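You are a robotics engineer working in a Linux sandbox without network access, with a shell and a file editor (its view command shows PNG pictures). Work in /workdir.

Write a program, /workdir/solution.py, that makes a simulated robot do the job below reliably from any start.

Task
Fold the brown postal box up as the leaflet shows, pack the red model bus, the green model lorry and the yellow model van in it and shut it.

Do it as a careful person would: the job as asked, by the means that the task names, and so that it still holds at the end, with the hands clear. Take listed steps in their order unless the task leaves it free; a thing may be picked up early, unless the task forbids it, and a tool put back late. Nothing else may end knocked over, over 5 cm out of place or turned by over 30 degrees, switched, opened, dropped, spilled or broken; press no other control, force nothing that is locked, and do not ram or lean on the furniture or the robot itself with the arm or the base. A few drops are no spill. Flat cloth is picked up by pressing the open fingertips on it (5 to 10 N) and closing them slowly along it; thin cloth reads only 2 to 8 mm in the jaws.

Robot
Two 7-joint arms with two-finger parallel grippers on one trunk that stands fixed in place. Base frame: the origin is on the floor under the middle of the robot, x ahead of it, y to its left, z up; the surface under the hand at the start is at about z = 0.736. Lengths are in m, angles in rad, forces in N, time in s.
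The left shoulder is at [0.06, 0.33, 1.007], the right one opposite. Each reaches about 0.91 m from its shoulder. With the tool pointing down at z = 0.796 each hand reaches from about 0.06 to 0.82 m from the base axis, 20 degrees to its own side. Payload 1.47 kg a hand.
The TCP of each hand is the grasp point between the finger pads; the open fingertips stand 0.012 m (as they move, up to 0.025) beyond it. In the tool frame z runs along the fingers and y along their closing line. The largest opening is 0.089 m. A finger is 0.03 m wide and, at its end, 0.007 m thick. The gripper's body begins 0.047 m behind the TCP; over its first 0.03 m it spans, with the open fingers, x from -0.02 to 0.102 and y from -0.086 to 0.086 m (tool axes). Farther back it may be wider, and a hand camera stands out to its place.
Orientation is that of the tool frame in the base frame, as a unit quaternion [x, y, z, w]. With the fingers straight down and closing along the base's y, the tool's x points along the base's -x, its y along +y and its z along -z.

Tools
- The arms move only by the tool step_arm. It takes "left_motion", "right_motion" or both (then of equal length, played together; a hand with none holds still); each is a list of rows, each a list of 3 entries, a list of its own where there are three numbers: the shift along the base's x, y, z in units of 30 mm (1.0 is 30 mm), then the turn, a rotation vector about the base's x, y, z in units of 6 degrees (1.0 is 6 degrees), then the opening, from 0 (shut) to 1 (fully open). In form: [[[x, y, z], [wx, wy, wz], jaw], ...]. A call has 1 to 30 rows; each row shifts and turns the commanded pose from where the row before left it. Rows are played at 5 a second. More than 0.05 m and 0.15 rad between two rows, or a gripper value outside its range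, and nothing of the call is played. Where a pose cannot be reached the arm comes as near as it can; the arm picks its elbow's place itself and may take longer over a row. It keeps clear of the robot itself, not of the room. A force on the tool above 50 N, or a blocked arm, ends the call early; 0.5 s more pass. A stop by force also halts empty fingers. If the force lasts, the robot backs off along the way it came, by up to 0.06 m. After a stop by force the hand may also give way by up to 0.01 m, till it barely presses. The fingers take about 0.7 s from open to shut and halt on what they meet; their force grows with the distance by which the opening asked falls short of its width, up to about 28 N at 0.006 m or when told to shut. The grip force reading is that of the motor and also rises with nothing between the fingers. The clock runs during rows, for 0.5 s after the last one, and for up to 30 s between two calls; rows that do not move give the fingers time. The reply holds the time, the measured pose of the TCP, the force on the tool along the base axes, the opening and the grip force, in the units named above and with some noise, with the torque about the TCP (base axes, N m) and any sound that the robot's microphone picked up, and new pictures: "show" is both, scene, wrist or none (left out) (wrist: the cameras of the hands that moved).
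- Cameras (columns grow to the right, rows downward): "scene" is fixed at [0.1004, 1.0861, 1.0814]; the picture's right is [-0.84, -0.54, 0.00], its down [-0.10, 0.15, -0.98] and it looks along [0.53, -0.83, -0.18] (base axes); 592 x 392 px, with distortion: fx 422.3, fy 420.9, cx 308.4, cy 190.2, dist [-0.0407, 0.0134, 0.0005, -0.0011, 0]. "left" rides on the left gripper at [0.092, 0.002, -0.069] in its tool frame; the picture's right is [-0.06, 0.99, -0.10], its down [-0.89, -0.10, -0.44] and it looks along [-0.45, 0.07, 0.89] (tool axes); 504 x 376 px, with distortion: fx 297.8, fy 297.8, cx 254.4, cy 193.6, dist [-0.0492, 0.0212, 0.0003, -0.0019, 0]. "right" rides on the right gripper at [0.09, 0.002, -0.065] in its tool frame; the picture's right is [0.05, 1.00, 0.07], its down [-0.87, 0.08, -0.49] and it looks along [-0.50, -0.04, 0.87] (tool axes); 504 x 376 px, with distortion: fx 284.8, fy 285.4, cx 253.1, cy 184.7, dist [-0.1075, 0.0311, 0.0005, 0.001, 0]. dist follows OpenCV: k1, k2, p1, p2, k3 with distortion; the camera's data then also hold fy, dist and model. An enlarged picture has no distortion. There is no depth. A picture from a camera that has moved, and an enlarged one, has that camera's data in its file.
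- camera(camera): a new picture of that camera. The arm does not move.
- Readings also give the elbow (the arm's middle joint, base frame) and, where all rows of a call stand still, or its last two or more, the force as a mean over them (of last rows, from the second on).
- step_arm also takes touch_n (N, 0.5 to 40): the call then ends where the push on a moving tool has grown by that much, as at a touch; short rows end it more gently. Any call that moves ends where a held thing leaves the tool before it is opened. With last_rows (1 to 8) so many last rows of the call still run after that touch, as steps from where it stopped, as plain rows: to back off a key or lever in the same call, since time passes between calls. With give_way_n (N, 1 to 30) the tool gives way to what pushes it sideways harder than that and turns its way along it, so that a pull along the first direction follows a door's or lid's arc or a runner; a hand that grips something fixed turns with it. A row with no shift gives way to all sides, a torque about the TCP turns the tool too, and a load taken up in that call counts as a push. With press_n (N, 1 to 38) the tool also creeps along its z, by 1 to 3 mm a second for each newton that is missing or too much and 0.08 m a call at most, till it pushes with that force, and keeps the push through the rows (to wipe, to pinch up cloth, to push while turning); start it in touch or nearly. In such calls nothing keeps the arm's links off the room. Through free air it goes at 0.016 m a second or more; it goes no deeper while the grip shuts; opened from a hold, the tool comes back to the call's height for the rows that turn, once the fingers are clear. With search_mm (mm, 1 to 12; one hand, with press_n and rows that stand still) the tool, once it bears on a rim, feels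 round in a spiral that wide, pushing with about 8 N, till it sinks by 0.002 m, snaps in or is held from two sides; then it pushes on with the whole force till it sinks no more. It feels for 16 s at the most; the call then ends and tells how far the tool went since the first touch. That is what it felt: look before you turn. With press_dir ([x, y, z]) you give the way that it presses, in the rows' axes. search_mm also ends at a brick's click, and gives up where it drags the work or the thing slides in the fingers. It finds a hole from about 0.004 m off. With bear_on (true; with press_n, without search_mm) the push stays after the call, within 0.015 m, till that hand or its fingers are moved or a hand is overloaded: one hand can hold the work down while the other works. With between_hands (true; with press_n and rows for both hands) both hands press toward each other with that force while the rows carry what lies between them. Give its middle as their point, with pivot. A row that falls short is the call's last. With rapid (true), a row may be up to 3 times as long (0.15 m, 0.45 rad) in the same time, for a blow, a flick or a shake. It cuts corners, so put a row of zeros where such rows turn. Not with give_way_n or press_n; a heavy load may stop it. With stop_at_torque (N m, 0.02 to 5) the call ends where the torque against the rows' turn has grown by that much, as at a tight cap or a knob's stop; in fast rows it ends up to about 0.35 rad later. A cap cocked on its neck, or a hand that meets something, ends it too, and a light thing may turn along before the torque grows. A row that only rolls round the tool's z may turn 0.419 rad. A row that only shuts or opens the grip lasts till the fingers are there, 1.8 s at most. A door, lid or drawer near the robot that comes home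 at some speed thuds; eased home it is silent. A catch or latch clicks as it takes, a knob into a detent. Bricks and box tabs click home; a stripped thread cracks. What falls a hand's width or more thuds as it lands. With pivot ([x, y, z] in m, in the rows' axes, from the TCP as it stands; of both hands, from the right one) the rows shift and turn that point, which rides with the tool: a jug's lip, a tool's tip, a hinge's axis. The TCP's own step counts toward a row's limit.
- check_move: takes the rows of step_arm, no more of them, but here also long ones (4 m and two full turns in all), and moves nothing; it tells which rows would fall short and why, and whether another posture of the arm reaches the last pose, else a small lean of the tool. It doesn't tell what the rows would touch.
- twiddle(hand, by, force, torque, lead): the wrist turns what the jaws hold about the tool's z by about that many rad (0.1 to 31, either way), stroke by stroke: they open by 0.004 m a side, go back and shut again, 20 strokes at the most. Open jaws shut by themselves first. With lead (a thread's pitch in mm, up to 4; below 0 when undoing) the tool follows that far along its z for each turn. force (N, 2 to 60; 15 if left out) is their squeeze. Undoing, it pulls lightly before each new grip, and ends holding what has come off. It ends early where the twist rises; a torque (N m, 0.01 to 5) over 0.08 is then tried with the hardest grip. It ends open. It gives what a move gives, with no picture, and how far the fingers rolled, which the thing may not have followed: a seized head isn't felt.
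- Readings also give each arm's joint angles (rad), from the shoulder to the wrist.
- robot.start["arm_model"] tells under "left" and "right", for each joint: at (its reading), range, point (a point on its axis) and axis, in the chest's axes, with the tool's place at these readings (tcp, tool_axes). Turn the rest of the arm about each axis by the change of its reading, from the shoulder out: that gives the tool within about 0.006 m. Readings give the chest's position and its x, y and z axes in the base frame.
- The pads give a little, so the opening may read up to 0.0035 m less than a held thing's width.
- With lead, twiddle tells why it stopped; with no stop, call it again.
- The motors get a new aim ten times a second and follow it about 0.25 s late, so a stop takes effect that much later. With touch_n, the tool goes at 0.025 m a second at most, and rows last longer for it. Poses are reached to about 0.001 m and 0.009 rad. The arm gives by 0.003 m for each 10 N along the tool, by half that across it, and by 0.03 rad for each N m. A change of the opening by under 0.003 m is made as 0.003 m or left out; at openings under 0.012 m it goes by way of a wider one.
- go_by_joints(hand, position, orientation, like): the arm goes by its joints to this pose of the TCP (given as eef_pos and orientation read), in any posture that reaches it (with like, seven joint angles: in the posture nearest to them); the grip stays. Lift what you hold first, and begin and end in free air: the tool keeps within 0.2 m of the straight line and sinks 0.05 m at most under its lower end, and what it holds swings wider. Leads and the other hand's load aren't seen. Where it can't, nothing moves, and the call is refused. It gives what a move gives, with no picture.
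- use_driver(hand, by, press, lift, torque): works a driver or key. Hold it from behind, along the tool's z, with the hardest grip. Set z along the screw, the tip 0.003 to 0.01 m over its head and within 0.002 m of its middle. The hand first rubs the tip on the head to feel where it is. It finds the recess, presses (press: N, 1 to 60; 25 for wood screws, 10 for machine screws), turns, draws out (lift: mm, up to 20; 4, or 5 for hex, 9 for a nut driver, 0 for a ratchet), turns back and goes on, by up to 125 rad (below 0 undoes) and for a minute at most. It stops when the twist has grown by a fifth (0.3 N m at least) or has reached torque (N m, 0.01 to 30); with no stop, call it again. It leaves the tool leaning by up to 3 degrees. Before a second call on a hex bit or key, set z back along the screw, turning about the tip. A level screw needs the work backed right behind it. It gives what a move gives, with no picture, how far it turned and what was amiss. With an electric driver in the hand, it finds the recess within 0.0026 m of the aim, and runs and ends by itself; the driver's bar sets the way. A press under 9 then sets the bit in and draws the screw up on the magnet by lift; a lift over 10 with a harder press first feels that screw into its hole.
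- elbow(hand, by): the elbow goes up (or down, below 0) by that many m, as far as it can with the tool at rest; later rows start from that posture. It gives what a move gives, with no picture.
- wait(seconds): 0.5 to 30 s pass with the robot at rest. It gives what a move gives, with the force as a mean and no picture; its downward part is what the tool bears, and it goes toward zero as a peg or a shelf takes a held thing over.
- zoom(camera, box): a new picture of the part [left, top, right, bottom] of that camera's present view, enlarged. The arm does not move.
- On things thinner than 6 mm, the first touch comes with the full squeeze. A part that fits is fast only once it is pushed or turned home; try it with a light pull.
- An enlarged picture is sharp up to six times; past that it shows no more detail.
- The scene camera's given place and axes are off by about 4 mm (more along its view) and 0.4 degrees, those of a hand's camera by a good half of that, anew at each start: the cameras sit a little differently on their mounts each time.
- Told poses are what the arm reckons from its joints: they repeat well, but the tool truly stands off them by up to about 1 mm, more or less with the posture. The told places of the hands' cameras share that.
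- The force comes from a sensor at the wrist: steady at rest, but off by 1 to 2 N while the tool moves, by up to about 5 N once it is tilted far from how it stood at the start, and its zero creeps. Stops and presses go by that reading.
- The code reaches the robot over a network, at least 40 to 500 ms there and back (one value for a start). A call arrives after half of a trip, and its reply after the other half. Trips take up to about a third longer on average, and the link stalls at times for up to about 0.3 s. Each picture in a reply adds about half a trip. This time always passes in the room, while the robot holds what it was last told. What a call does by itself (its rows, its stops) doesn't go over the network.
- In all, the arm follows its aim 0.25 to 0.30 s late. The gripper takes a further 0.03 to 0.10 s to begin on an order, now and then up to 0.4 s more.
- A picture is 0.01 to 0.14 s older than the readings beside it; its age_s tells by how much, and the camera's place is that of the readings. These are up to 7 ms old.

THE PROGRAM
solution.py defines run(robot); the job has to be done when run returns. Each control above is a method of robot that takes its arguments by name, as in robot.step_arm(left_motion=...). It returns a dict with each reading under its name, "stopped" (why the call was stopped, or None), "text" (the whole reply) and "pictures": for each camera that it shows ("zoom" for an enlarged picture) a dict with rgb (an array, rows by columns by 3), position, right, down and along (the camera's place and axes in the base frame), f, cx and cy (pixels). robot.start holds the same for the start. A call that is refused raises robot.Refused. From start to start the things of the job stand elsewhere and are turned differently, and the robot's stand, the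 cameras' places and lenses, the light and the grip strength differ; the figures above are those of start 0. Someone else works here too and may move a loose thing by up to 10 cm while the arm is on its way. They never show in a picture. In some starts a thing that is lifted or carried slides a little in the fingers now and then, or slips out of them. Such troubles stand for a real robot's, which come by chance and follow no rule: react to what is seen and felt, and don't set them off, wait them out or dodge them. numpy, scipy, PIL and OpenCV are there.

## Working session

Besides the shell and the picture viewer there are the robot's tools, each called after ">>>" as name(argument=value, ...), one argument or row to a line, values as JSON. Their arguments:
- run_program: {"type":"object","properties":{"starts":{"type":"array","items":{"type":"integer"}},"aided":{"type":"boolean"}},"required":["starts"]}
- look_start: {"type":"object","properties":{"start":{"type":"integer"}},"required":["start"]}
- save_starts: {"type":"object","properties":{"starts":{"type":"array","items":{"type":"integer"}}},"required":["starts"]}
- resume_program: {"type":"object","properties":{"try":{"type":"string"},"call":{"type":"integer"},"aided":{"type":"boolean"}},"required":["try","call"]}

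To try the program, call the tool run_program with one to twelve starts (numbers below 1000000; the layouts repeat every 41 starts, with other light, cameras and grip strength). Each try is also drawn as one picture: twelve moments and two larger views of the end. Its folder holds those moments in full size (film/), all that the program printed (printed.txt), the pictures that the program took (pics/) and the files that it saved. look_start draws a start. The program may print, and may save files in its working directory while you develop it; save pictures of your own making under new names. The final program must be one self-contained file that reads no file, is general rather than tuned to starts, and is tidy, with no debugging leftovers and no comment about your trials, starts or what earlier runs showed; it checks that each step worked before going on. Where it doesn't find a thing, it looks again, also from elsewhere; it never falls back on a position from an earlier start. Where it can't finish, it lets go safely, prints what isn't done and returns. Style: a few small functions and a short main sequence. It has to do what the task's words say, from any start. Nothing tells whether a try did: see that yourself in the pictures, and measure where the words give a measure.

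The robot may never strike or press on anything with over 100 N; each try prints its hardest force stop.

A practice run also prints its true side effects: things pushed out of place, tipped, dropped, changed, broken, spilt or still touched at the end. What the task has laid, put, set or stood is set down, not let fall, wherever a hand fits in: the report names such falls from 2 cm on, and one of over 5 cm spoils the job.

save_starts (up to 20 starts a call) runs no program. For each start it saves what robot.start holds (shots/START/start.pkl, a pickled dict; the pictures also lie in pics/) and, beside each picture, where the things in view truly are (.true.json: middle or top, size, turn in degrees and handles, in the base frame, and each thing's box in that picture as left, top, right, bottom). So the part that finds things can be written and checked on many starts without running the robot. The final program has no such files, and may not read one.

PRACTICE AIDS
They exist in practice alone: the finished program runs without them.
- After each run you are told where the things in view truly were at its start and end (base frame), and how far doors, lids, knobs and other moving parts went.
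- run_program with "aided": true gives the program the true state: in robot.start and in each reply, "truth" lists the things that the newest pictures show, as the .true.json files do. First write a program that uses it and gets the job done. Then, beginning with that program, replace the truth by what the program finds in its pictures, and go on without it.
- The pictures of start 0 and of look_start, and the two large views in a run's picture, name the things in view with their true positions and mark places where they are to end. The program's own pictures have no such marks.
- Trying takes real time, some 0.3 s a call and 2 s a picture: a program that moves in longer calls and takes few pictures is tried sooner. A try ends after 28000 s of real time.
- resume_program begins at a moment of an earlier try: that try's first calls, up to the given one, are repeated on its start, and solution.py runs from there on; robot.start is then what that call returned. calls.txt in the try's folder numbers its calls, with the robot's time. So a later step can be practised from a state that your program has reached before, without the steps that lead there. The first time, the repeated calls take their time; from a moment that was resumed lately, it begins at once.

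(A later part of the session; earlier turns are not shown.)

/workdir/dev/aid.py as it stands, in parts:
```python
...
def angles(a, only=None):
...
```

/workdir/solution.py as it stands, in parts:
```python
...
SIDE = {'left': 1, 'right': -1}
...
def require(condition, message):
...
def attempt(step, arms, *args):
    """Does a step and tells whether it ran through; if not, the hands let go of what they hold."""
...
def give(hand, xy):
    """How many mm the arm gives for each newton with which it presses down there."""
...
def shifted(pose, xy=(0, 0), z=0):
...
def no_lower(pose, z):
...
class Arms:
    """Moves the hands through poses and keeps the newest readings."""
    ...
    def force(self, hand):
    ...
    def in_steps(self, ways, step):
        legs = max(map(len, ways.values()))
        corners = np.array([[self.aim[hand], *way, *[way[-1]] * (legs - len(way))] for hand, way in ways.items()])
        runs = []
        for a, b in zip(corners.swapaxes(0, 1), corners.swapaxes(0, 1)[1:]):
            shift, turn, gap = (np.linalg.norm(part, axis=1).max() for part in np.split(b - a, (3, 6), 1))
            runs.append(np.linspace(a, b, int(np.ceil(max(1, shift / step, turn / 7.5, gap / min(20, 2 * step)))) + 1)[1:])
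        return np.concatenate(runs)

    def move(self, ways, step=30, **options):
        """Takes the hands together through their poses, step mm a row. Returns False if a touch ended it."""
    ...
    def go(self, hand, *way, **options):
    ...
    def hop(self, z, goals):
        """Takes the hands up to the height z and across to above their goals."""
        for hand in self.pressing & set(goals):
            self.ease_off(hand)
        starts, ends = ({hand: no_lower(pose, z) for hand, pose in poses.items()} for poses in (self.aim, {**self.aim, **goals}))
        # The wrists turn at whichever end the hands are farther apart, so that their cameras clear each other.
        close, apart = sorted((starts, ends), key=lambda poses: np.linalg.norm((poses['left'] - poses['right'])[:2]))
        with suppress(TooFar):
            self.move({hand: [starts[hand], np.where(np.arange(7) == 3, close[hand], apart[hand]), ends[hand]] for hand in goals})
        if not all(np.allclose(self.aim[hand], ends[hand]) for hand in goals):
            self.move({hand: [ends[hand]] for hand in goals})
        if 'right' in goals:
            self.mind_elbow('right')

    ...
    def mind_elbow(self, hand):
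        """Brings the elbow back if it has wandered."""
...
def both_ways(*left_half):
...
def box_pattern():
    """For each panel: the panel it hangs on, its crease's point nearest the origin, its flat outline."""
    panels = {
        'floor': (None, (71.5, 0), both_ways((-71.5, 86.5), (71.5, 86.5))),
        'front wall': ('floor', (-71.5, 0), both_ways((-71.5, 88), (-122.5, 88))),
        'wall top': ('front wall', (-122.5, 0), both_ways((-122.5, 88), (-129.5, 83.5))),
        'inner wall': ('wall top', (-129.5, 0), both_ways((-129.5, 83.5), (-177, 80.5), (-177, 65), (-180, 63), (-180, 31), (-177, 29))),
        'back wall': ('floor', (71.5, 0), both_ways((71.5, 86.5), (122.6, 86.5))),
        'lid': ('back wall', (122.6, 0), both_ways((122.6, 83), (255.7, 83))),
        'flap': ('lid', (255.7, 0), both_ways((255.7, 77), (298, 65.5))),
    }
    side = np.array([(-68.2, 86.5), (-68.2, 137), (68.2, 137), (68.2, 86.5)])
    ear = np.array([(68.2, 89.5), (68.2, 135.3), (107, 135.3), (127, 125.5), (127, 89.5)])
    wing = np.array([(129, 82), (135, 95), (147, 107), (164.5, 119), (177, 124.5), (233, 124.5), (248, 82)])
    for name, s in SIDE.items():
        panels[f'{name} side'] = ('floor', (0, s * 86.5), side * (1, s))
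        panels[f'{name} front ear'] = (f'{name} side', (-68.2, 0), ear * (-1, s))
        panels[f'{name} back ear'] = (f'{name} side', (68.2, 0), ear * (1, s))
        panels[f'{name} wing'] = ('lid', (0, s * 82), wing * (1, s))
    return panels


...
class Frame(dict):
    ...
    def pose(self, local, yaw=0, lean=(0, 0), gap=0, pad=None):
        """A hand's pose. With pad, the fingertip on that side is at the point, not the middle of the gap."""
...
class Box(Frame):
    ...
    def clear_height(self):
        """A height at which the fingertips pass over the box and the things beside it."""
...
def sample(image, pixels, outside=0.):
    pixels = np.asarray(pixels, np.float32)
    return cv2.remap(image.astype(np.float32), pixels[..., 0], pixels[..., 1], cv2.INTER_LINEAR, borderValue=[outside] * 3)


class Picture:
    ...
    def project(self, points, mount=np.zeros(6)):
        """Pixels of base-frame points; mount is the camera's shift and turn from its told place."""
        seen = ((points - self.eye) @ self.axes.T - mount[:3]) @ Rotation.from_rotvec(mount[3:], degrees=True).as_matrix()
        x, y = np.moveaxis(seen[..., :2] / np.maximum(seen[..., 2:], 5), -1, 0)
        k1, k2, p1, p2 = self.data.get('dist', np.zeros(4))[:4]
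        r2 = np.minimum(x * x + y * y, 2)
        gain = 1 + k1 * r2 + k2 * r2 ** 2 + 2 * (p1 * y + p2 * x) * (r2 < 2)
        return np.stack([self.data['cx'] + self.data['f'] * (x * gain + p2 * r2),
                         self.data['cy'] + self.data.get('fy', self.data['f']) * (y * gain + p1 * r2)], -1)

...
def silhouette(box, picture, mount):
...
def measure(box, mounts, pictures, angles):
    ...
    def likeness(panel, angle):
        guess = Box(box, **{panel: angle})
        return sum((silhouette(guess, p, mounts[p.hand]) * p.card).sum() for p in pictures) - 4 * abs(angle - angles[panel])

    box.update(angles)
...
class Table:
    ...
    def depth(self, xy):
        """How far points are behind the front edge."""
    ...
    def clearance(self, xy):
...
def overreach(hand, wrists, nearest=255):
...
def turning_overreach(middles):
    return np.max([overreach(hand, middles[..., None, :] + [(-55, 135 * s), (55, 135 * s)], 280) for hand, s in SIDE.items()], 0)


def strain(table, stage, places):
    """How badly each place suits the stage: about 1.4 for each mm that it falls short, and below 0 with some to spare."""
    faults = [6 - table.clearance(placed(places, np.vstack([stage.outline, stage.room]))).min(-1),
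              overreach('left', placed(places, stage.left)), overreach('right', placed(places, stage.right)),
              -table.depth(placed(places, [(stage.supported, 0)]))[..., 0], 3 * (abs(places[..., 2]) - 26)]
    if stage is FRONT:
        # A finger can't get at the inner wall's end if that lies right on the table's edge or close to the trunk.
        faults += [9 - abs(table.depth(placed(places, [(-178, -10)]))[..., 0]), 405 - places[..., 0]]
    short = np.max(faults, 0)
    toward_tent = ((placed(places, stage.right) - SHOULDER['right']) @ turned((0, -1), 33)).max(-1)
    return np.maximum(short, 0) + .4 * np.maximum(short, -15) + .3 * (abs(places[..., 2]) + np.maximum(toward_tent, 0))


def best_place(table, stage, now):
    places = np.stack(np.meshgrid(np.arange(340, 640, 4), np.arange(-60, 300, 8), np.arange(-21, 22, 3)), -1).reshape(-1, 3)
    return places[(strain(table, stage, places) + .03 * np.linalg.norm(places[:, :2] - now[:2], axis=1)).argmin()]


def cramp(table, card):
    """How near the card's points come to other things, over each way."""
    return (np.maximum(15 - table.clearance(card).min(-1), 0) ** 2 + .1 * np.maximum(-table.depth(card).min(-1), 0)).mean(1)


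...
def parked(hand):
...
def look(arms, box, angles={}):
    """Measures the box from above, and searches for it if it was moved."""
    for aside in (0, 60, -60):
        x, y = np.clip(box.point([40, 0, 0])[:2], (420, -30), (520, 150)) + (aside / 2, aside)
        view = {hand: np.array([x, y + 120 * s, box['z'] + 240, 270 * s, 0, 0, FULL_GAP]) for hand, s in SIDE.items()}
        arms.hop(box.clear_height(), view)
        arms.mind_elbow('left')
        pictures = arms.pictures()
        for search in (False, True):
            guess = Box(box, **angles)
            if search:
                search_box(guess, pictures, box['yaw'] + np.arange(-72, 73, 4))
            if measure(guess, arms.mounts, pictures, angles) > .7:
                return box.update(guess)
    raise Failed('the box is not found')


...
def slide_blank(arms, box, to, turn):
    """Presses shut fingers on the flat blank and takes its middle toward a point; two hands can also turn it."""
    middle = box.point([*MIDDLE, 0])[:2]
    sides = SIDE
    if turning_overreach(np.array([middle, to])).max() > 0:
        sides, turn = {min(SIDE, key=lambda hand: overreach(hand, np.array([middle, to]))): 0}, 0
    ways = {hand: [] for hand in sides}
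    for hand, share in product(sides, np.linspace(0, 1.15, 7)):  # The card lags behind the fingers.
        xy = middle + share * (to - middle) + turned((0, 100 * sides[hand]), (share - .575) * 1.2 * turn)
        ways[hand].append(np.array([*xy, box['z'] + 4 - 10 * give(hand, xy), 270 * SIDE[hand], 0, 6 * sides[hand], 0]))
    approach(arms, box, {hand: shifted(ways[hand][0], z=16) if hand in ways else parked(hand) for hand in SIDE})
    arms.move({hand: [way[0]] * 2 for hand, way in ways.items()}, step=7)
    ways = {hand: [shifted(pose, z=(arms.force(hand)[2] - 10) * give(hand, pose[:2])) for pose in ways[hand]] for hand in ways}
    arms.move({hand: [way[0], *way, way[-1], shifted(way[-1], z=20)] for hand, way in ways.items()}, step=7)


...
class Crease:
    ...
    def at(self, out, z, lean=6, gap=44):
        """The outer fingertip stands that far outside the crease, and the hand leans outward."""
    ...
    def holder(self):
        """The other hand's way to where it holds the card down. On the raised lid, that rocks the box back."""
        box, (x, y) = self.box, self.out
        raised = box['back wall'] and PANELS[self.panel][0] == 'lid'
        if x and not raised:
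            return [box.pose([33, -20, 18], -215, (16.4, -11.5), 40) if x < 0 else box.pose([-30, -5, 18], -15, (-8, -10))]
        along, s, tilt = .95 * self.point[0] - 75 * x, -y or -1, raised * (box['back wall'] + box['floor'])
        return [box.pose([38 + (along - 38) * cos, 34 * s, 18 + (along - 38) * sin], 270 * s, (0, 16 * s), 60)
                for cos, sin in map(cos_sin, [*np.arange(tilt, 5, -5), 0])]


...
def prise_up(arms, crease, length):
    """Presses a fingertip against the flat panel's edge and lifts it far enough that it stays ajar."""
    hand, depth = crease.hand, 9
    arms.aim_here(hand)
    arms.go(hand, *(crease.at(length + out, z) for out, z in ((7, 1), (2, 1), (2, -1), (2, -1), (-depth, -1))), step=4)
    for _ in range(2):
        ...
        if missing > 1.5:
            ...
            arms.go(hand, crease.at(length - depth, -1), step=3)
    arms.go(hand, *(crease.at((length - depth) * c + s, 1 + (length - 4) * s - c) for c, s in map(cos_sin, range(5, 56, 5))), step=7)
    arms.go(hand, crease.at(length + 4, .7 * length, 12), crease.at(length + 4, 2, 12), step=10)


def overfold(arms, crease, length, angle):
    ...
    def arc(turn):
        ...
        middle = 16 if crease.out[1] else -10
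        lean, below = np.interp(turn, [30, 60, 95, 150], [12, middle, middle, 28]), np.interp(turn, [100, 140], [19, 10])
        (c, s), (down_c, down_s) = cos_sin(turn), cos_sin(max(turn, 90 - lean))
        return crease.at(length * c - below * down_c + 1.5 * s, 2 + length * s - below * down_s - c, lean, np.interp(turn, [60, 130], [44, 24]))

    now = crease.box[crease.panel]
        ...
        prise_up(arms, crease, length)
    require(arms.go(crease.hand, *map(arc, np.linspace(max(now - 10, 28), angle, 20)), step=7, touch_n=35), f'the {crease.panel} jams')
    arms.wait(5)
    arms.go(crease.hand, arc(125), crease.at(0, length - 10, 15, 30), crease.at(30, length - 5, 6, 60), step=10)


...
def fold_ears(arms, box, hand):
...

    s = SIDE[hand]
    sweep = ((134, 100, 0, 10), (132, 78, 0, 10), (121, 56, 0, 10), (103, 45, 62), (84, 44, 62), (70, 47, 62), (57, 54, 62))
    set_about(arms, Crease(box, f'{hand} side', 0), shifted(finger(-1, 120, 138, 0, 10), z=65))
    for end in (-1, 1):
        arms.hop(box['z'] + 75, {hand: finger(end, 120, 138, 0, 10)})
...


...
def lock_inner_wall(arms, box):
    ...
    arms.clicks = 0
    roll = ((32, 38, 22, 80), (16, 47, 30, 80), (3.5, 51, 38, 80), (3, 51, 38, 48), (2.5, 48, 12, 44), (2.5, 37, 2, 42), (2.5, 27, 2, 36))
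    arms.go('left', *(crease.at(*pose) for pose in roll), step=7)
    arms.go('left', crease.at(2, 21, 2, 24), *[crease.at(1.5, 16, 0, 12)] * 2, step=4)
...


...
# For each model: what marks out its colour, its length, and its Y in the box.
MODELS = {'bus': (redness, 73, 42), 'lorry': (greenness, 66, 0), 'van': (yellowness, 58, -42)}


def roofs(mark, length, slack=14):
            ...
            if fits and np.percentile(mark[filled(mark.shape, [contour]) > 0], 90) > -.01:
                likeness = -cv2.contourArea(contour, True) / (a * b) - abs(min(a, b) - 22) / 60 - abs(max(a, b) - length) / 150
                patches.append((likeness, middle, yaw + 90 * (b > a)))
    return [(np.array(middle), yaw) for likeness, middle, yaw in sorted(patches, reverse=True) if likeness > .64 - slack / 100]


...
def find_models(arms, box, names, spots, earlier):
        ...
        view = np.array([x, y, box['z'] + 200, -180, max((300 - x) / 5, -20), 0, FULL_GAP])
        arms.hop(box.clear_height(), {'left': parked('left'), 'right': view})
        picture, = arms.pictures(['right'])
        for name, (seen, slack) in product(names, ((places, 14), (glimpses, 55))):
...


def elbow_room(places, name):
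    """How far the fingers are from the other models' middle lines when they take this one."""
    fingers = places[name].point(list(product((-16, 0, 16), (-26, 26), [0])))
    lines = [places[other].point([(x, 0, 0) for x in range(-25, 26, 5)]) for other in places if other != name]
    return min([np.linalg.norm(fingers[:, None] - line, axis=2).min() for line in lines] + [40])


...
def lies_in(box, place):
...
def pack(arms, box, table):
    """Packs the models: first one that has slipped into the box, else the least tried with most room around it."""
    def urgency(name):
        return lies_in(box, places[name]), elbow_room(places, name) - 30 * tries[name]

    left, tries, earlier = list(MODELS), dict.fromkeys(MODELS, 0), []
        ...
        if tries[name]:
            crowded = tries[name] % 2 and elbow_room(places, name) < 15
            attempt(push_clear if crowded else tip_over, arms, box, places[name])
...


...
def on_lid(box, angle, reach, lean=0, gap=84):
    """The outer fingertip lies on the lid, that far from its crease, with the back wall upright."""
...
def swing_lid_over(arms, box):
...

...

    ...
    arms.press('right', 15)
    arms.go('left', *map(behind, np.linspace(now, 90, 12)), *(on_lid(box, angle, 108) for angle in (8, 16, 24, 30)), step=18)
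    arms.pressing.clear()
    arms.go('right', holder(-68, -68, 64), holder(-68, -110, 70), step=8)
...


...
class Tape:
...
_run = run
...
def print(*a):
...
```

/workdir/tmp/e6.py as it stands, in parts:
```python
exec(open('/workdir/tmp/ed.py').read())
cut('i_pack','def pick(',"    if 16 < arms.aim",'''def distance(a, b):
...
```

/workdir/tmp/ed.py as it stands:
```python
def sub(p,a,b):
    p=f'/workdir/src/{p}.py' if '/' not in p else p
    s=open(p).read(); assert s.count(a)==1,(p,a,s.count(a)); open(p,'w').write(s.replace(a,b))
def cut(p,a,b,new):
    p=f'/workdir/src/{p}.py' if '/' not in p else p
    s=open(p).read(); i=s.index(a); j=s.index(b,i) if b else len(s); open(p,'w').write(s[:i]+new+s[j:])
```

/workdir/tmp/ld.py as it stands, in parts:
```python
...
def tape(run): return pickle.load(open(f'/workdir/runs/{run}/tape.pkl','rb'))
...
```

```bash
cd /workdir; cat > tmp/e7.py <<'EOF'
import sys; sys.path.insert(0,'/workdir/tmp')
from ed import *
sub('b_arms', """            runs.append(np.linspace(a, b, int(np.ceil(max(1, shift / step, turn / 7.5, gap / min(20, 2 * step)))) + 1)[1:])
""", """            rows = int(np.ceil(max(1, shift / step, turn / 7.5, gap / min(20, 2 * step))))
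            runs.append(np.linspace(a, b, rows + 1)[1:])
""")
sub('b_arms', """        starts, ends = ({hand: no_lower(pose, z) for hand, pose in poses.items()} for poses in (self.aim, {**self.aim, **goals}))
""", """        starts, ends = ({hand: no_lower(poses[hand], z) for hand in SIDE} for poses in (self.aim, self.aim | goals))
""")
sub('b_arms', """        with suppress(TooFar):
            self.move({hand: [starts[hand], np.where(np.arange(7) == 3, close[hand], apart[hand]), ends[hand]] for hand in goals})
""", """        between = {hand: np.where(np.arange(7) == 3, close[hand], apart[hand]) for hand in goals}
        with suppress(TooFar):
            self.move({hand: [starts[hand], between[hand], ends[hand]] for hand in goals})
""")
sub('c_box', """        'inner wall': ('wall top', (-129.5, 0), both_ways((-129.5, 83.5), (-177, 80.5), (-177, 65), (-180, 63), (-180, 31), (-177, 29))),
""", """        'inner wall': ('wall top', (-129.5, 0),
                       both_ways((-129.5, 83.5), (-177, 80.5), (-177, 65), (-180, 63), (-180, 31), (-177, 29))),
""")
sub('d_see', """    pixels = np.asarray(pixels, np.float32)
    return cv2.remap(image.astype(np.float32), pixels[..., 0], pixels[..., 1], cv2.INTER_LINEAR, borderValue=[outside] * 3)
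""", """    columns, rows = np.moveaxis(np.asarray(pixels, np.float32), -1, 0)
    return cv2.remap(image.astype(np.float32), columns, rows, cv2.INTER_LINEAR, borderValue=[outside] * 3)
""")
sub('d_see', """        seen = ((points - self.eye) @ self.axes.T - mount[:3]) @ Rotation.from_rotvec(mount[3:], degrees=True).as_matrix()
""", """        turn = Rotation.from_rotvec(mount[3:], degrees=True).as_matrix()
        seen = ((points - self.eye) @ self.axes.T - mount[:3]) @ turn
""")
sub('d_see', """        return sum((silhouette(guess, p, mounts[p.hand]) * p.card).sum() for p in pictures) - 4 * abs(angle - angles[panel])
""", """        covered = sum((silhouette(guess, p, mounts[p.hand]) * p.card).sum() for p in pictures)
        return covered - 4 * abs(angle - angles[panel])
""")
sub('f_plan', """    return np.max([overreach(hand, middles[..., None, :] + [(-55, 135 * s), (55, 135 * s)], 280) for hand, s in SIDE.items()], 0)
""", """    wrists = {hand: middles[..., None, :] + [(-55, 135 * s), (55, 135 * s)] for hand, s in SIDE.items()}
    return np.max([overreach(hand, wrists[hand], 280) for hand in SIDE], 0)
""")
sub('f_plan', '''"""How badly each place suits the stage: about 1.4 for each mm that it falls short, and below 0 with some to spare."""''',
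 '''"""How badly each place suits the stage: about 1.4 for each mm that it lacks, below 0 with some to spare."""''')
sub('f_plan', """    places = np.stack(np.meshgrid(np.arange(340, 640, 4), np.arange(-60, 300, 8), np.arange(-21, 22, 3)), -1).reshape(-1, 3)
""", """    places = np.stack(np.meshgrid(range(340, 640, 4), range(-60, 300, 8), range(-21, 22, 3)), -1).reshape(-1, 3)
""")
sub('f_plan', """    return (np.maximum(15 - table.clearance(card).min(-1), 0) ** 2 + .1 * np.maximum(-table.depth(card).min(-1), 0)).mean(1)
""", """    nearness, overhang = np.maximum(15 - table.clearance(card).min(-1), 0), np.maximum(-table.depth(card).min(-1), 0)
    return (nearness ** 2 + .1 * overhang).mean(1)
""")
sub('g_look', """    ways = {hand: [shifted(pose, z=(arms.force(hand)[2] - 10) * give(hand, pose[:2])) for pose in ways[hand]] for hand in ways}
""", """    for hand, way in ways.items():
        way[:] = [shifted(pose, z=(arms.force(hand)[2] - 10) * give(hand, pose[:2])) for pose in way]
""")
sub('h_fold', """        if x and not raised:
            return [box.pose([33, -20, 18], -215, (16.4, -11.5), 40) if x < 0 else box.pose([-30, -5, 18], -15, (-8, -10))]
""", """        if x < 0:
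            return [box.pose([33, -20, 18], -215, (16.4, -11.5), 40)]
        if x and not raised:
            return [box.pose([-30, -5, 18], -15, (-8, -10))]
""")
sub('h_fold', """    arms.go(hand, *(crease.at((length - depth) * c + s, 1 + (length - 4) * s - c) for c, s in map(cos_sin, range(5, 56, 5))), step=7)
""", """    arc = [crease.at((length - depth) * c + s, 1 + (length - 4) * s - c) for c, s in map(cos_sin, range(5, 56, 5))]
    arms.go(hand, *arc, step=7)
""")
sub('h_fold', """        lean, below = np.interp(turn, [30, 60, 95, 150], [12, middle, middle, 28]), np.interp(turn, [100, 140], [19, 10])
""", """        lean = np.interp(turn, [30, 60, 95, 150], [12, middle, middle, 28])
        below, gap = np.interp(turn, [100, 140], [19, 10]), np.interp(turn, [60, 130], [44, 24])
""")
sub('h_fold', """ - c, lean, np.interp(turn, [60, 130], [44, 24]))
""", """ - c, lean, gap)
""")
sub('h_fold', """    require(arms.go(crease.hand, *map(arc, np.linspace(max(now - 10, 28), angle, 20)), step=7, touch_n=35), f'the {crease.panel} jams')
""", """    way = map(arc, np.linspace(max(now - 10, 28), angle, 20))
    require(arms.go(crease.hand, *way, step=7, touch_n=35), f'the {crease.panel} jams')
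""")
sub('h_fold', """    sweep = ((134, 100, 0, 10), (132, 78, 0, 10), (121, 56, 0, 10), (103, 45, 62), (84, 44, 62), (70, 47, 62), (57, 54, 62))
""", """    sweep = ((134, 100, 0, 10), (132, 78, 0, 10), (121, 56, 0, 10),
             (103, 45, 62), (84, 44, 62), (70, 47, 62), (57, 54, 62))
""")
sub('h_fold', """(3, 51, 38, 48), (2.5, 48, 12, 44)""", """(3, 51, 38, 48),
            (2.5, 48, 12, 44)""")
sub('i_pack', """                likeness = -cv2.contourArea(contour, True) / (a * b) - abs(min(a, b) - 22) / 60 - abs(max(a, b) - length) / 150
                patches.append((likeness, middle, yaw + 90 * (b > a)))
    return [(np.array(middle), yaw) for likeness, middle, yaw in sorted(patches, reverse=True) if likeness > .64 - slack / 100]
""", """                fullness = -cv2.contourArea(contour, True) / (a * b)
                likeness = fullness - abs(min(a, b) - 22) / 60 - abs(max(a, b) - length) / 150
                if likeness > .64 - slack / 100:
                    patches.append((likeness, middle, yaw + 90 * (b > a)))
    return [(np.array(middle), yaw) for _, middle, yaw in sorted(patches, reverse=True)]
""")
sub('j_shut', """    arms.go('left', *map(behind, np.linspace(now, 90, 12)), *(on_lid(box, angle, 108) for angle in (8, 16, 24, 30)), step=18)
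""", """    forward = [on_lid(box, angle, 108) for angle in (8, 16, 24, 30)]
    arms.go('left', *map(behind, np.linspace(now, 90, 12)), *forward, step=18)
""")
# listed order
sub('i_pack', '''    """Packs the models: first one that has slipped into the box, else the least tried with most room around it."""
    def urgency(name):
        return lies_in(box, places[name]), elbow_room(places, name) - 30 * tries[name]
''', '''    """Packs the models in their order, but puts off one that is hemmed in or has just failed."""
    def urgency(name):
        return lies_in(box, places[name]), -tries[name], elbow_room(places, name), -left.index(name)
''')
sub('i_pack', """for line in lines] + [40])""", """for line in lines] + [ENOUGH_ROOM])""")
sub('i_pack', """elbow_room(places, name) < 15""", """elbow_room(places, name) < ENOUGH_ROOM""")
sub('i_pack', """'van': (yellowness, 58, -42)}
""", """'van': (yellowness, 58, -42)}
ENOUGH_ROOM = 15
""")
sub('g_look', """        arms.hop(box.clear_height(), view)
        arms.mind_elbow('left')
""", """        attempt(Arms.hop, arms, box.clear_height(), view)
        attempt(Arms.mind_elbow, arms, 'left')
""")
sub('i_pack', """        arms.hop(box.clear_height(), {'left': parked('left'), 'right': view})
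""", """        attempt(Arms.hop, arms, box.clear_height(), {'left': parked('left'), 'right': view})
""")
EOF
python3 tmp/e7.py && awk 'length>120 {print FILENAME":"FNR": "$0}' src/*.py; ./mk2 final && python3 -m pyflakes solution.py; wc solution.py
```

```text
 1204  7380 58119 solution.py
python3.13: No module named pyflakes
```

```bash
cd /workdir; python3 - <<'EOF'
import sys; sys.path.insert(0,'tmp')
from ed import *
sub('i_pack', '''"""How far the fingers are from the other models' middle lines when they take this one."""''','''"""How far the fingers are from the other models' middle lines when they take this one, up to what is enough."""''')
EOF
ls -d runs/061* runs/056*; ./mk2 0; cat > tmp/replay.py <<'EOF'
import sys, pickle, os; sys.path.insert(0,'/workdir')
import solution as S
run=sys.argv[1]
start, rec = pickle.load(open(f'/workdir/runs/{run}/tape.pkl','rb'))
class R:
    class Refused(Exception): pass
R.start=start
S.TAPE=t=S.Tape(R,(run,len(rec)))
try: S._run(t); print(run,'replayed',len(t.rec),'of',len(rec))
except BaseException as e: print(run,'diff',repr(e),len(t.rec),len(rec),rec[min(len(t.rec),len(rec)-1)][2].get('where'))
EOF
for r in $(ls -d runs/061* | head -2) $(ls -d runs/056* | head -2); do python3 tmp/replay.py $(basename $r) & done; wait
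```

```text
runs/056_start101
runs/056_start104
runs/056_start123
runs/056_start152
runs/056_start42
runs/056_start43
runs/056_start52
runs/056_start53
runs/056_start65
runs/056_start76
runs/056_start85
runs/061_start104
runs/061_start152
runs/061_start43
runs/061_start71
061_start152 diff AssertionError(('tape differs at call', 19)) 18 53 fold_box>find_models
061_start104 diff AssertionError(('tape differs at call', 19)) 18 53 fold_box>find_models
056_start101 diff AssertionError(('tape differs at call', 339)) 338 406 pack>attempt>pick
056_start104 diff AssertionError(('tape differs at call', 342)) 341 422 pack>attempt>pick
```

```bash
cd /workdir; ./mk2 final && cp -r src src_062 && tail -3 solution.py && wc -l solution.py
```

```text
    except (Failed, robot.Refused) as trouble:
        print(f'Not done: {to_do}, because {trouble}.')
        arms.withdraw()
1204 solution.py
```

>>> run_program(
  starts=[40,2009,2010,2011,2012,2014,2016,2021,2028,2031,2040,2041],
)

```text
start 40: the program ran to its end; ended at 848 s after 366 calls; force stops 0; side effects: none; picture: runs/062_start40/film.png
truly, at the start (base frame, m): brown postal box middle [0.393, 0.163, 0.742], turned -110.0 degrees; red model bus middle [0.36, -0.206, 0.76], turned 175.0 degrees; brown postal box inside top [0.395, 0.162, 0.743], turned -110.0 degrees; green model lorry middle [0.364, -0.084, 0.762], turned -6.0 degrees; yellow model van middle [0.38, -0.147, 0.761], turned 133.0 degrees; brown postal box left side middle [0.432, 0.268, 0.742], turned to -0.0 degrees (shut 90.0, open 0.0); brown postal box left back ear middle [0.523, 0.234, 0.742], turned to 0.0 degrees (shut 90.0, open 0.0); model board middle [0.363, -0.153, 0.745], turned -20.0 degrees; brown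 postal box left front ear middle [0.341, 0.302, 0.742], turned to -0.0 degrees (shut 90.0, open 0.0); brown postal box back wall middle [0.485, 0.129, 0.742], turned to -0.0 degrees (shut 90.0, open 0.0); brown postal box left lid wing middle [0.609, 0.191, 0.742], turned to 0.0 degrees (shut 90.0, open 0.0); brown postal box front wall middle [0.302, 0.196, 0.742], turned to -0.0 degrees (shut 90.0, open 0.0); brown postal box lid middle [0.571, 0.097, 0.742], turned to 0.0 degrees (shut 90.0, open 0.0); brown postal box wall top middle [0.275, 0.206, 0.742], turned to -0.0 degrees (shut 90.0, open 0.0); brown postal box inner wall middle [0.248, 0.216, 0.742], turned to -0.0 degrees (shut 90.0, open 0.0); brown postal box right side middle [0.354, 0.057, 0.742], turned to -0.0 degrees (shut 90.0, open 0.0)
truly, at the end (base frame, m): brown postal box right lid wing middle [0.388, 0.037, 0.773], turned to 98.6 degrees (shut 90.0, open 0.0); brown postal box left lid wing middle [0.389, 0.196, 0.773], turned to 97.7 degrees (shut 90.0, open 0.0); brown postal box right side middle [0.384, 0.03, 0.768], turned to 89.4 degrees (shut 90.0, open 0.0); brown postal box left side middle [0.385, 0.203, 0.768], turned to 89.4 degrees (shut 90.0, open 0.0); brown postal box lid middle [0.391, 0.117, 0.792], turned to 92.9 degrees (shut 90.0, open 0.0); brown postal box back wall middle [0.457, 0.116, 0.768], turned to 87.6 degrees (shut 90.0, open 0.0); brown postal box wall top middle [0.316, 0.117, 0.793], turned to 86.3 degrees (shut 90.0, open 0.0); brown postal box lid flap middle [0.324, 0.117, 0.771], turned to 86.8 degrees (shut 90.0, open 0.0); brown postal box inner wall middle [0.32, 0.117, 0.768], turned to 92.9 degrees (shut 90.0, open 0.0); brown postal box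 front wall middle [0.312, 0.117, 0.768], turned to 89.4 degrees (shut 90.0, open 0.0); model board middle [0.364, -0.153, 0.745], turned -20.0 degrees; postal box leaflet middle [0.701, 0.551, 0.873], turned -90.0 degrees
truly, parts that move: brown postal box left side turns from 90 (shut) to 0 (open) degrees: -0 at the start, -0 to 146.7 on the way, 89.4 at the end; brown postal box left back ear turns from 90 (shut) to 0 (open) degrees: 0 at the start, -27.9 to 159.1 on the way, 89.4 at the end; brown postal box left front ear turns from 90 (shut) to 0 (open) degrees: -0 at the start, -27.9 to 158.7 on the way, 89.6 at the end; brown postal box back wall turns from 90 (shut) to 0 (open) degrees: -0 at the start, -0.6 to 90.5 on the way, 87.6 at the end; brown postal box left lid wing turns from 90 (shut) to 0 (open) degrees: 0 at the start, 0 to 166.9 on the way, 97.7 at the end; brown postal box front wall turns from 90 (shut) to 0 (open) degrees: -0 at the start, -0.1 to 90.6 on the way, 89.4 at the end; brown postal box lid turns from 90 (shut) to 0 (open) degrees: 0 at the start, 0 to 92.9 on the way, 92.9 at the end; brown postal box wall top turns from 90 (shut) to 0 (open) degrees: -0 at the start, -0.7 to 87.7 on the way, 86.3 at the end

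start 2009: the program ran to its end; ended at 966 s after 425 calls; force stops 0; side effects: none; picture: runs/062_start2009/film.png
truly, at the start (base frame, m): brown postal box middle [0.596, 0.17, 0.738], turned -88.0 degrees; red model bus middle [0.505, -0.164, 0.755], turned -89.0 degrees; brown postal box inside top [0.597, 0.17, 0.739], turned -88.0 degrees; green model lorry middle [0.561, -0.149, 0.756], turned 75.0 degrees; yellow model van middle [0.455, -0.15, 0.756], turned -73.0 degrees; brown postal box inner wall middle [0.441, 0.166, 0.738], turned to -0.0 degrees (shut 90.0, open 0.0); brown postal box wall top middle [0.47, 0.167, 0.738], turned to -0.0 degrees (shut 90.0, open 0.0); brown postal box front wall middle [0.499, 0.167, 0.738], turned to -0.0 degrees (shut 90.0, open 0.0); brown postal box right front ear middle [0.501, 0.056, 0.738], turned to -0.0 degrees (shut 90.0, open 0.0); model board middle [0.5, -0.164, 0.741], turned -89.0 degrees; brown postal box left front ear middle [0.495, 0.279, 0.738], turned to -0.0 degrees (shut 90.0, open 0.0); brown postal box right side middle [0.599, 0.058, 0.738], turned to -0.0 degrees (shut 90.0, open 0.0); brown postal box left side middle [0.593, 0.282, 0.738], turned to -0.0 degrees (shut 90.0, open 0.0); brown postal box back wall middle [0.693, 0.173, 0.738], turned to -0.0 degrees (shut 90.0, open 0.0); brown postal box right back ear middle [0.696, 0.061, 0.738], turned to 0.0 degrees (shut 90.0, open 0.0); brown postal box left back ear middle [0.689, 0.285, 0.738], turned to 0.0 degrees (shut 90.0, open 0.0)
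truly, at the end (base frame, m): brown postal box left lid wing middle [0.476, 0.242, 0.768], turned to 97.0 degrees (shut 90.0, open 0.0); brown postal box left side middle [0.474, 0.249, 0.764], turned to 89.6 degrees (shut 90.0, open 0.0); brown postal box lid middle [0.467, 0.162, 0.787], turned to 93.2 degrees (shut 90.0, open 0.0); brown postal box right lid wing middle [0.452, 0.084, 0.767], turned to 96.2 degrees (shut 90.0, open 0.0); brown postal box right side middle [0.447, 0.078, 0.764], turned to 89.5 degrees (shut 90.0, open 0.0); brown postal box wall top middle [0.393, 0.174, 0.789], turned to 85.8 degrees (shut 90.0, open 0.0); brown postal box back wall middle [0.532, 0.152, 0.764], turned to 88.7 degrees (shut 90.0, open 0.0); brown postal box lid flap middle [0.401, 0.173, 0.763], turned to 86.8 degrees (shut 90.0, open 0.0); brown postal box inner wall middle [0.397, 0.173, 0.764], turned to 93.3 degrees (shut 90.0, open 0.0); brown postal box front wall middle [0.39, 0.174, 0.764], turned to 89.4 degrees (shut 90.0, open 0.0); model board middle [0.501, -0.164, 0.741], turned -89.0 degrees
truly, parts that move: brown postal box inner wall turns from 90 (shut) to 0 (open) degrees: -0 at the start, -0.2 to 146.8 on the way, 93.3 at the end; brown postal box wall top turns from 90 (shut) to 0 (open) degrees: -0 at the start, -1.1 to 87 on the way, 85.8 at the end; brown postal box front wall turns from 90 (shut) to 0 (open) degrees: -0 at the start, -0 to 90.6 on the way, 89.4 at the end; brown postal box right front ear turns from 90 (shut) to 0 (open) degrees: -0 at the start, -35.2 to 159.5 on the way, 89.6 at the end; brown postal box left front ear turns from 90 (shut) to 0 (open) degrees: -0 at the start, -29.4 to 158.3 on the way, 89.6 at the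 end; brown postal box right side turns from 90 (shut) to 0 (open) degrees: -0 at the start, -0 to 148.6 on the way, 89.5 at the end; brown postal box left side turns from 90 (shut) to 0 (open) degrees: -0 at the start, -0 to 147.2 on the way, 89.6 at the end; brown postal box back wall turns from 90 (shut) to 0 (open) degrees: -0 at the start, -0.9 to 90.5 on the way, 88.7 at the end

start 2010: the program ran to its end; ended at 1049 s after 403 calls; force stops 0; side effects: none; picture: runs/062_start2010/film.png
truly, at the start (base frame, m): brown postal box middle [0.415, 0.256, 0.749], turned -71.0 degrees; red model bus middle [0.52, 0.014, 0.766], turned 96.0 degrees; brown postal box inside top [0.416, 0.256, 0.75], turned -71.0 degrees; green model lorry middle [0.457, -0.014, 0.766], turned 43.0 degrees; yellow model van middle [0.395, 0.018, 0.767], turned -97.0 degrees; model board middle [0.45, 0.0, 0.751], turned -92.0 degrees; brown postal box right front ear middle [0.359, 0.118, 0.749], turned to -0.0 degrees (shut 90.0, open 0.0); brown postal box left side middle [0.378, 0.362, 0.749], turned to -0.0 degrees (shut 90.0, open 0.0); brown postal box back wall middle [0.506, 0.288, 0.749], turned to -0.0 degrees (shut 90.0, open 0.0); brown postal box front wall middle [0.323, 0.224, 0.749], turned to -0.0 degrees (shut 90.0, open 0.0); brown postal box right side middle [0.452, 0.15, 0.749], turned to -0.0 degrees (shut 90.0, open 0.0); brown postal box left back ear middle [0.469, 0.393, 0.749], turned to 0.0 degrees (shut 90.0, open 0.0); brown postal box left front ear middle [0.286, 0.329, 0.749], turned to -0.0 degrees (shut 90.0, open 0.0); brown postal box wall top middle [0.296, 0.214, 0.749], turned to -0.0 degrees (shut 90.0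, open 0.0); brown postal box inner wall middle [0.269, 0.205, 0.749], turned to -0.0 degrees (shut 90.0, open 0.0); brown postal box right back ear middle [0.543, 0.182, 0.749], turned to 0.0 degrees (shut 90.0, open 0.0)
truly, at the end (base frame, m): brown postal box lid middle [0.456, 0.209, 0.798], turned to 93.5 degrees (shut 90.0, open 0.0); brown postal box left lid wing middle [0.466, 0.288, 0.779], turned to 97.5 degrees (shut 90.0, open 0.0); brown postal box left side middle [0.463, 0.295, 0.774], turned to 89.6 degrees (shut 90.0, open 0.0); brown postal box wall top middle [0.381, 0.221, 0.8], turned to 85.4 degrees (shut 90.0, open 0.0); brown postal box back wall middle [0.521, 0.198, 0.774], turned to 87.6 degrees (shut 90.0, open 0.0); brown postal box right lid wing middle [0.441, 0.132, 0.779], turned to 101.0 degrees (shut 90.0, open 0.0); brown postal box lid flap middle [0.39, 0.22, 0.776], turned to 86.3 degrees (shut 90.0, open 0.0); brown postal box right side middle [0.435, 0.124, 0.774], turned to 89.5 degrees (shut 90.0, open 0.0); brown postal box right back ear middle [0.507, 0.141, 0.774], turned to 89.4 degrees (shut 90.0, open 0.0); brown postal box inner wall middle [0.385, 0.221, 0.775], turned to 93.7 degrees (shut 90.0, open 0.0); model board middle [0.45, 0.0, 0.751], turned -92.0 degrees; brown postal box front wall middle [0.378, 0.222, 0.774], turned to 89.5 degrees (shut 90.0, open 0.0)
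truly, parts that move: brown postal box right front ear turns from 90 (shut) to 0 (open) degrees: -0 at the start, -53.3 to 158.3 on the way, 89.6 at the end; brown postal box left side turns from 90 (shut) to 0 (open) degrees: -0 at the start, -0 to 148.8 on the way, 89.6 at the end; brown postal box back wall turns from 90 (shut) to 0 (open) degrees: -0 at the start, -0.1 to 90.5 on the way, 87.6 at the end; brown postal box front wall turns from 90 (shut) to 0 (open) degrees: -0 at the start, -0 to 90.5 on the way, 89.5 at the end; brown postal box right side turns from 90 (shut) to 0 (open) degrees: -0 at the start, -0 to 153.2 on the way, 89.5 at the end; brown postal box left back ear turns from 90 (shut) to 0 (open) degrees: 0 at the start, -35.9 to 160.6 on the way, 89.4 at the end; brown postal box left front ear turns from 90 (shut) to 0 (open) degrees: -0 at the start, -35.9 to 158.1 on the way, 89.6 at the end; brown postal box wall top turns from 90 (shut) to 0 (open) degrees: -0 at the start, -1.8 to 86.9 on the way, 85.4 at the end
A step was broken off: the box has been moved.
A step was broken off: the box has been moved.

start 2011: the program ran to its end; ended at 929 s after 389 calls; force stops 0; side effects: none; picture: runs/062_start2011/film.png
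truly, at the start (base frame, m): brown postal box middle [0.458, 0.094, 0.742], turned -129.0 degrees; red model bus middle [0.392, -0.259, 0.761], turned 13.0 degrees; brown postal box inside top [0.459, 0.093, 0.743], turned -129.0 degrees; green model lorry middle [0.407, -0.21, 0.76], turned 0.0 degrees; yellow model van middle [0.413, -0.161, 0.761], turned -155.0 degrees; brown postal box left side middle [0.528, 0.182, 0.742], turned to -0.0 degrees (shut 90.0, open 0.0); brown postal box left back ear middle [0.604, 0.121, 0.742], turned to 0.0 degrees (shut 90.0, open 0.0); postal box leaflet middle [0.7, 0.428, 0.873], turned -86.0 degrees; brown postal box left front ear middle [0.453, 0.243, 0.742], turned to -0.0 degrees (shut 90.0, open 0.0); model board middle [0.409, -0.198, 0.745], turned -177.0 degrees; brown postal box left lid wing middle [0.671, 0.052, 0.742], turned to 0.0 degrees (shut 90.0, open 0.0); brown postal box back wall middle [0.534, 0.033, 0.742], turned to -0.0 degrees (shut 90.0, open 0.0); brown postal box right lid wing middle [0.544, -0.105, 0.742], turned to 0.0 degrees (shut 90.0, open 0.0); brown postal box front wall middle [0.382, 0.156, 0.742], turned to -0.0 degrees (shut 90.0, open 0.0); brown postal box wall top middle [0.36, 0.174, 0.742], turned to -0.0 degrees (shut 90.0, open 0.0); brown postal box right back ear middle [0.463, -0.053, 0.742], turned to 0.0 degrees (shut 90.0, open 0.0)
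truly, at the end (base frame, m): brown postal box right lid wing middle [0.353, 0.012, 0.773], turned to 99.4 degrees (shut 90.0, open 0.0); brown postal box right back ear middle [0.418, 0.032, 0.767], turned to 89.4 degrees (shut 90.0, open 0.0); brown postal box left lid wing middle [0.355, 0.171, 0.773], turned to 96.2 degrees (shut 90.0, open 0.0); brown postal box left back ear middle [0.419, 0.149, 0.767], turned to 89.4 degrees (shut 90.0, open 0.0); brown postal box right side middle [0.349, 0.004, 0.767], turned to 89.4 degrees (shut 90.0, open 0.0); brown postal box left side middle [0.351, 0.178, 0.767], turned to 89.4 degrees (shut 90.0, open 0.0); brown postal box lid middle [0.357, 0.091, 0.792], turned to 92.8 degrees (shut 90.0, open 0.0); brown postal box back wall middle [0.423, 0.09, 0.767], turned to 87.6 degrees (shut 90.0, open 0.0); brown postal box wall top middle [0.281, 0.092, 0.793], turned to 85.9 degrees (shut 90.0, open 0.0); brown postal box lid flap middle [0.29, 0.092, 0.771], turned to 86.9 degrees (shut 90.0, open 0.0); brown postal box inner wall middle [0.285, 0.092, 0.768], turned to 93.3 degrees (shut 90.0, open 0.0); brown postal box front wall middle [0.278, 0.092, 0.767], turned to 89.4 degrees (shut 90.0, open 0.0); model board middle [0.409, -0.198, 0.745], turned -177.0 degrees; small yellow t-shirt middle [0.491, 0.505, 0.77], its own corners (two of the hem, then the upper outer ends) [[0.437, 0.487, 0.742], [0.448, 0.55, 0.742], [0.47, 0.6, 0.741], [0.536, 0.488, 0.741]], the middle of its top edge [0.478, 0.556, 0.773], 21% lying open; postal box leaflet middle [0.7, 0.428, 0.873], turned -86.0 degrees
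truly, parts that move: brown postal box left side turns from 90 (shut) to 0 (open) degrees: -0 at the start, -0 to 148.9 on the way, 89.4 at the end; brown postal box left back ear turns from 90 (shut) to 0 (open) degrees: 0 at the start, -36.5 to 160 on the way, 89.4 at the end; brown postal box left front ear turns from 90 (shut) to 0 (open) degrees: -0 at the start, -36.5 to 161.1 on the way, 89.6 at the end; brown postal box left lid wing turns from 90 (shut) to 0 (open) degrees: 0 at the start, 0 to 164.1 on the way, 96.2 at the end; brown postal box back wall turns from 90 (shut) to 0 (open) degrees: -0 at the start, -0.2 to 90.5 on the way, 87.6 at the end; brown postal box right lid wing turns from 90 (shut) to 0 (open) degrees: 0 at the start, 0 to 169.5 on the way, 99.4 at the end; brown postal box front wall turns from 90 (shut) to 0 (open) degrees: -0 at the start, -0 to 90.6 on the way, 89.4 at the end; brown postal box wall top turns from 90 (shut) to 0 (open) degrees: -0 at the start, -1.9 to 87.1 on the way, 85.9 at the end

start 2012: the program ran to its end; ended at 937 s after 429 calls; force stops 0; side effects: none; picture: runs/062_start2012/film.png
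truly, at the start (base frame, m): brown postal box middle [0.434, 0.306, 0.738], turned 31.0 degrees; red model bus middle [0.365, -0.086, 0.756], turned 135.0 degrees; brown postal box inside top [0.433, 0.307, 0.739], turned 31.0 degrees; green model lorry middle [0.44, -0.045, 0.757], turned -26.0 degrees; yellow model van middle [0.474, -0.003, 0.757], turned -170.0 degrees; model board middle [0.429, -0.04, 0.741], turned 129.0 degrees; brown postal box right back ear middle [0.48, 0.447, 0.738], turned to 0.0 degrees (shut 90.0, open 0.0); brown postal box back wall middle [0.384, 0.389, 0.738], turned to -0.0 degrees (shut 90.0, open 0.0); brown postal box right lid wing middle [0.421, 0.523, 0.738], turned to 0.0 degrees (shut 90.0, open 0.0); brown postal box right side middle [0.53, 0.364, 0.738], turned to -0.0 degrees (shut 90.0, open 0.0); brown postal box lid middle [0.336, 0.468, 0.738], turned to 0.0 degrees (shut 90.0, open 0.0); brown postal box left back ear middle [0.288, 0.33, 0.738], turned to 0.0 degrees (shut 90.0, open 0.0); brown postal box lid flap middle [0.291, 0.542, 0.738], turned to 0.0 degrees (shut 90.0, open 0.0); brown postal box right front ear middle [0.581, 0.28, 0.738], turned to -0.0 degrees (shut 90.0, open 0.0); brown postal box left lid wing middle [0.248, 0.418, 0.738], turned to 0.0 degrees (shut 90.0, open 0.0); brown postal box front wall middle [0.485, 0.223, 0.738], turned to -0.0 degrees (shut 90.0, open 0.0)
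truly, at the end (base frame, m): brown postal box left back ear middle [0.385, 0.248, 0.764], turned to 89.4 degrees (shut 90.0, open 0.0); brown postal box right lid wing middle [0.376, 0.097, 0.769], turned to 98.5 degrees (shut 90.0, open 0.0); brown postal box lid middle [0.35, 0.172, 0.788], turned to 93.3 degrees (shut 90.0, open 0.0); brown postal box right side middle [0.375, 0.088, 0.763], turned to 89.5 degrees (shut 90.0, open 0.0); brown postal box back wall middle [0.411, 0.196, 0.763], turned to 87.6 degrees (shut 90.0, open 0.0); brown postal box left lid wing middle [0.318, 0.244, 0.769], turned to 98.4 degrees (shut 90.0, open 0.0); brown postal box left side middle [0.311, 0.25, 0.763], turned to 89.5 degrees (shut 90.0, open 0.0); model board middle [0.429, -0.04, 0.741], turned 129.0 degrees; brown postal box wall top middle [0.279, 0.144, 0.789], turned to 85.1 degrees (shut 90.0, open 0.0); brown postal box lid flap middle [0.287, 0.147, 0.766], turned to 86.4 degrees (shut 90.0, open 0.0); brown postal box inner wall middle [0.283, 0.145, 0.764], turned to 94.1 degrees (shut 90.0, open 0.0); brown postal box front wall middle [0.276, 0.143, 0.763], turned to 89.5 degrees (shut 90.0, open 0.0)
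truly, parts that move: brown postal box right back ear turns from 90 (shut) to 0 (open) degrees: 0 at the start, -36.2 to 159 on the way, 89.4 at the end; brown postal box back wall turns from 90 (shut) to 0 (open) degrees: -0 at the start, -0.9 to 90.5 on the way, 87.6 at the end; brown postal box right lid wing turns from 90 (shut) to 0 (open) degrees: 0 at the start, 0 to 168.1 on the way, 98.5 at the end; brown postal box right side turns from 90 (shut) to 0 (open) degrees: -0 at the start, -0 to 148.8 on the way, 89.5 at the end; brown postal box lid turns from 90 (shut) to 0 (open) degrees: 0 at the start, 0 to 93.3 on the way, 93.3 at the end; brown postal box left back ear turns from 90 (shut) to 0 (open) degrees: 0 at the start, -35.5 to 161.5 on the way, 89.4 at the end; brown postal box lid flap turns from 90 (shut) to 0 (open) degrees: 0 at the start, 0 to 139.3 on the way, 86.4 at the end; brown postal box right front ear turns from 90 (shut) to 0 (open) degrees: -0 at the start, -36.3 to 161.1 on the way, 89.6 at the end
A step was broken off: the box has been moved.

start 2014: the program ran to its end; ended at 1030 s after 404 calls; force stops 0; side effects: none; picture: runs/062_start2014/film.png
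truly, at the start (base frame, m): brown postal box middle [0.415, 0.103, 0.74], turned -47.0 degrees; red model bus middle [0.43, -0.112, 0.759], turned 162.0 degrees; brown postal box inside top [0.416, 0.105, 0.742], turned -47.0 degrees; green model lorry middle [0.415, -0.182, 0.759], turned 85.0 degrees; yellow model van middle [0.42, -0.269, 0.759], turned -179.0 degrees; model board middle [0.431, -0.193, 0.743], turned -13.0 degrees; brown postal box back wall middle [0.486, 0.17, 0.74], turned to -0.0 degrees (shut 90.0, open 0.0); brown postal box left side middle [0.338, 0.185, 0.74], turned to -0.0 degrees (shut 90.0, open 0.0); brown postal box right side middle [0.491, 0.021, 0.74], turned to -0.0 degrees (shut 90.0, open 0.0); brown postal box left back ear middle [0.409, 0.251, 0.74], turned to 0.0 degrees (shut 90.0, open 0.0); brown postal box right back ear middle [0.562, 0.088, 0.74], turned to 0.0 degrees (shut 90.0, open 0.0); brown postal box front wall middle [0.343, 0.037, 0.74], turned to -0.0 degrees (shut 90.0, open 0.0); brown postal box lid middle [0.553, 0.233, 0.74], turned to 0.0 degrees (shut 90.0, open 0.0); brown postal box wall top middle [0.322, 0.017, 0.74], turned to -0.0 degrees (shut 90.0, open 0.0); brown postal box right front ear middle [0.42, -0.045, 0.74], turned to -0.0 degrees (shut 90.0, open 0.0); brown postal box left lid wing middle [0.486, 0.309, 0.74], turned to 0.0 degrees (shut 90.0, open 0.0)
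truly, at the end (base frame, m): brown postal box right back ear middle [0.402, 0.012, 0.766], turned to 89.5 degrees (shut 90.0, open 0.0); brown postal box left back ear middle [0.402, 0.128, 0.766], turned to 89.5 degrees (shut 90.0, open 0.0); brown postal box right lid wing middle [0.337, -0.008, 0.771], turned to 100.5 degrees (shut 90.0, open 0.0); brown postal box left lid wing middle [0.337, 0.15, 0.771], turned to 98.0 degrees (shut 90.0, open 0.0); brown postal box right side middle [0.334, -0.016, 0.766], turned to 89.4 degrees (shut 90.0, open 0.0); brown postal box left side middle [0.334, 0.157, 0.766], turned to 89.8 degrees (shut 90.0, open 0.0); brown postal box lid middle [0.34, 0.07, 0.79], turned to 92.6 degrees (shut 90.0, open 0.0); brown postal box back wall middle [0.406, 0.07, 0.766], turned to 88.8 degrees (shut 90.0, open 0.0); brown postal box wall top middle [0.265, 0.071, 0.792], turned to 86.4 degrees (shut 90.0, open 0.0); model board middle [0.431, -0.193, 0.743], turned -13.0 degrees; brown postal box lid flap middle [0.273, 0.071, 0.767], turned to 87.4 degrees (shut 90.0, open 0.0); brown postal box inner wall middle [0.269, 0.071, 0.767], turned to 92.8 degrees (shut 90.0, open 0.0); brown postal box front wall middle [0.262, 0.071, 0.766], turned to 89.4 degrees (shut 90.0, open 0.0)
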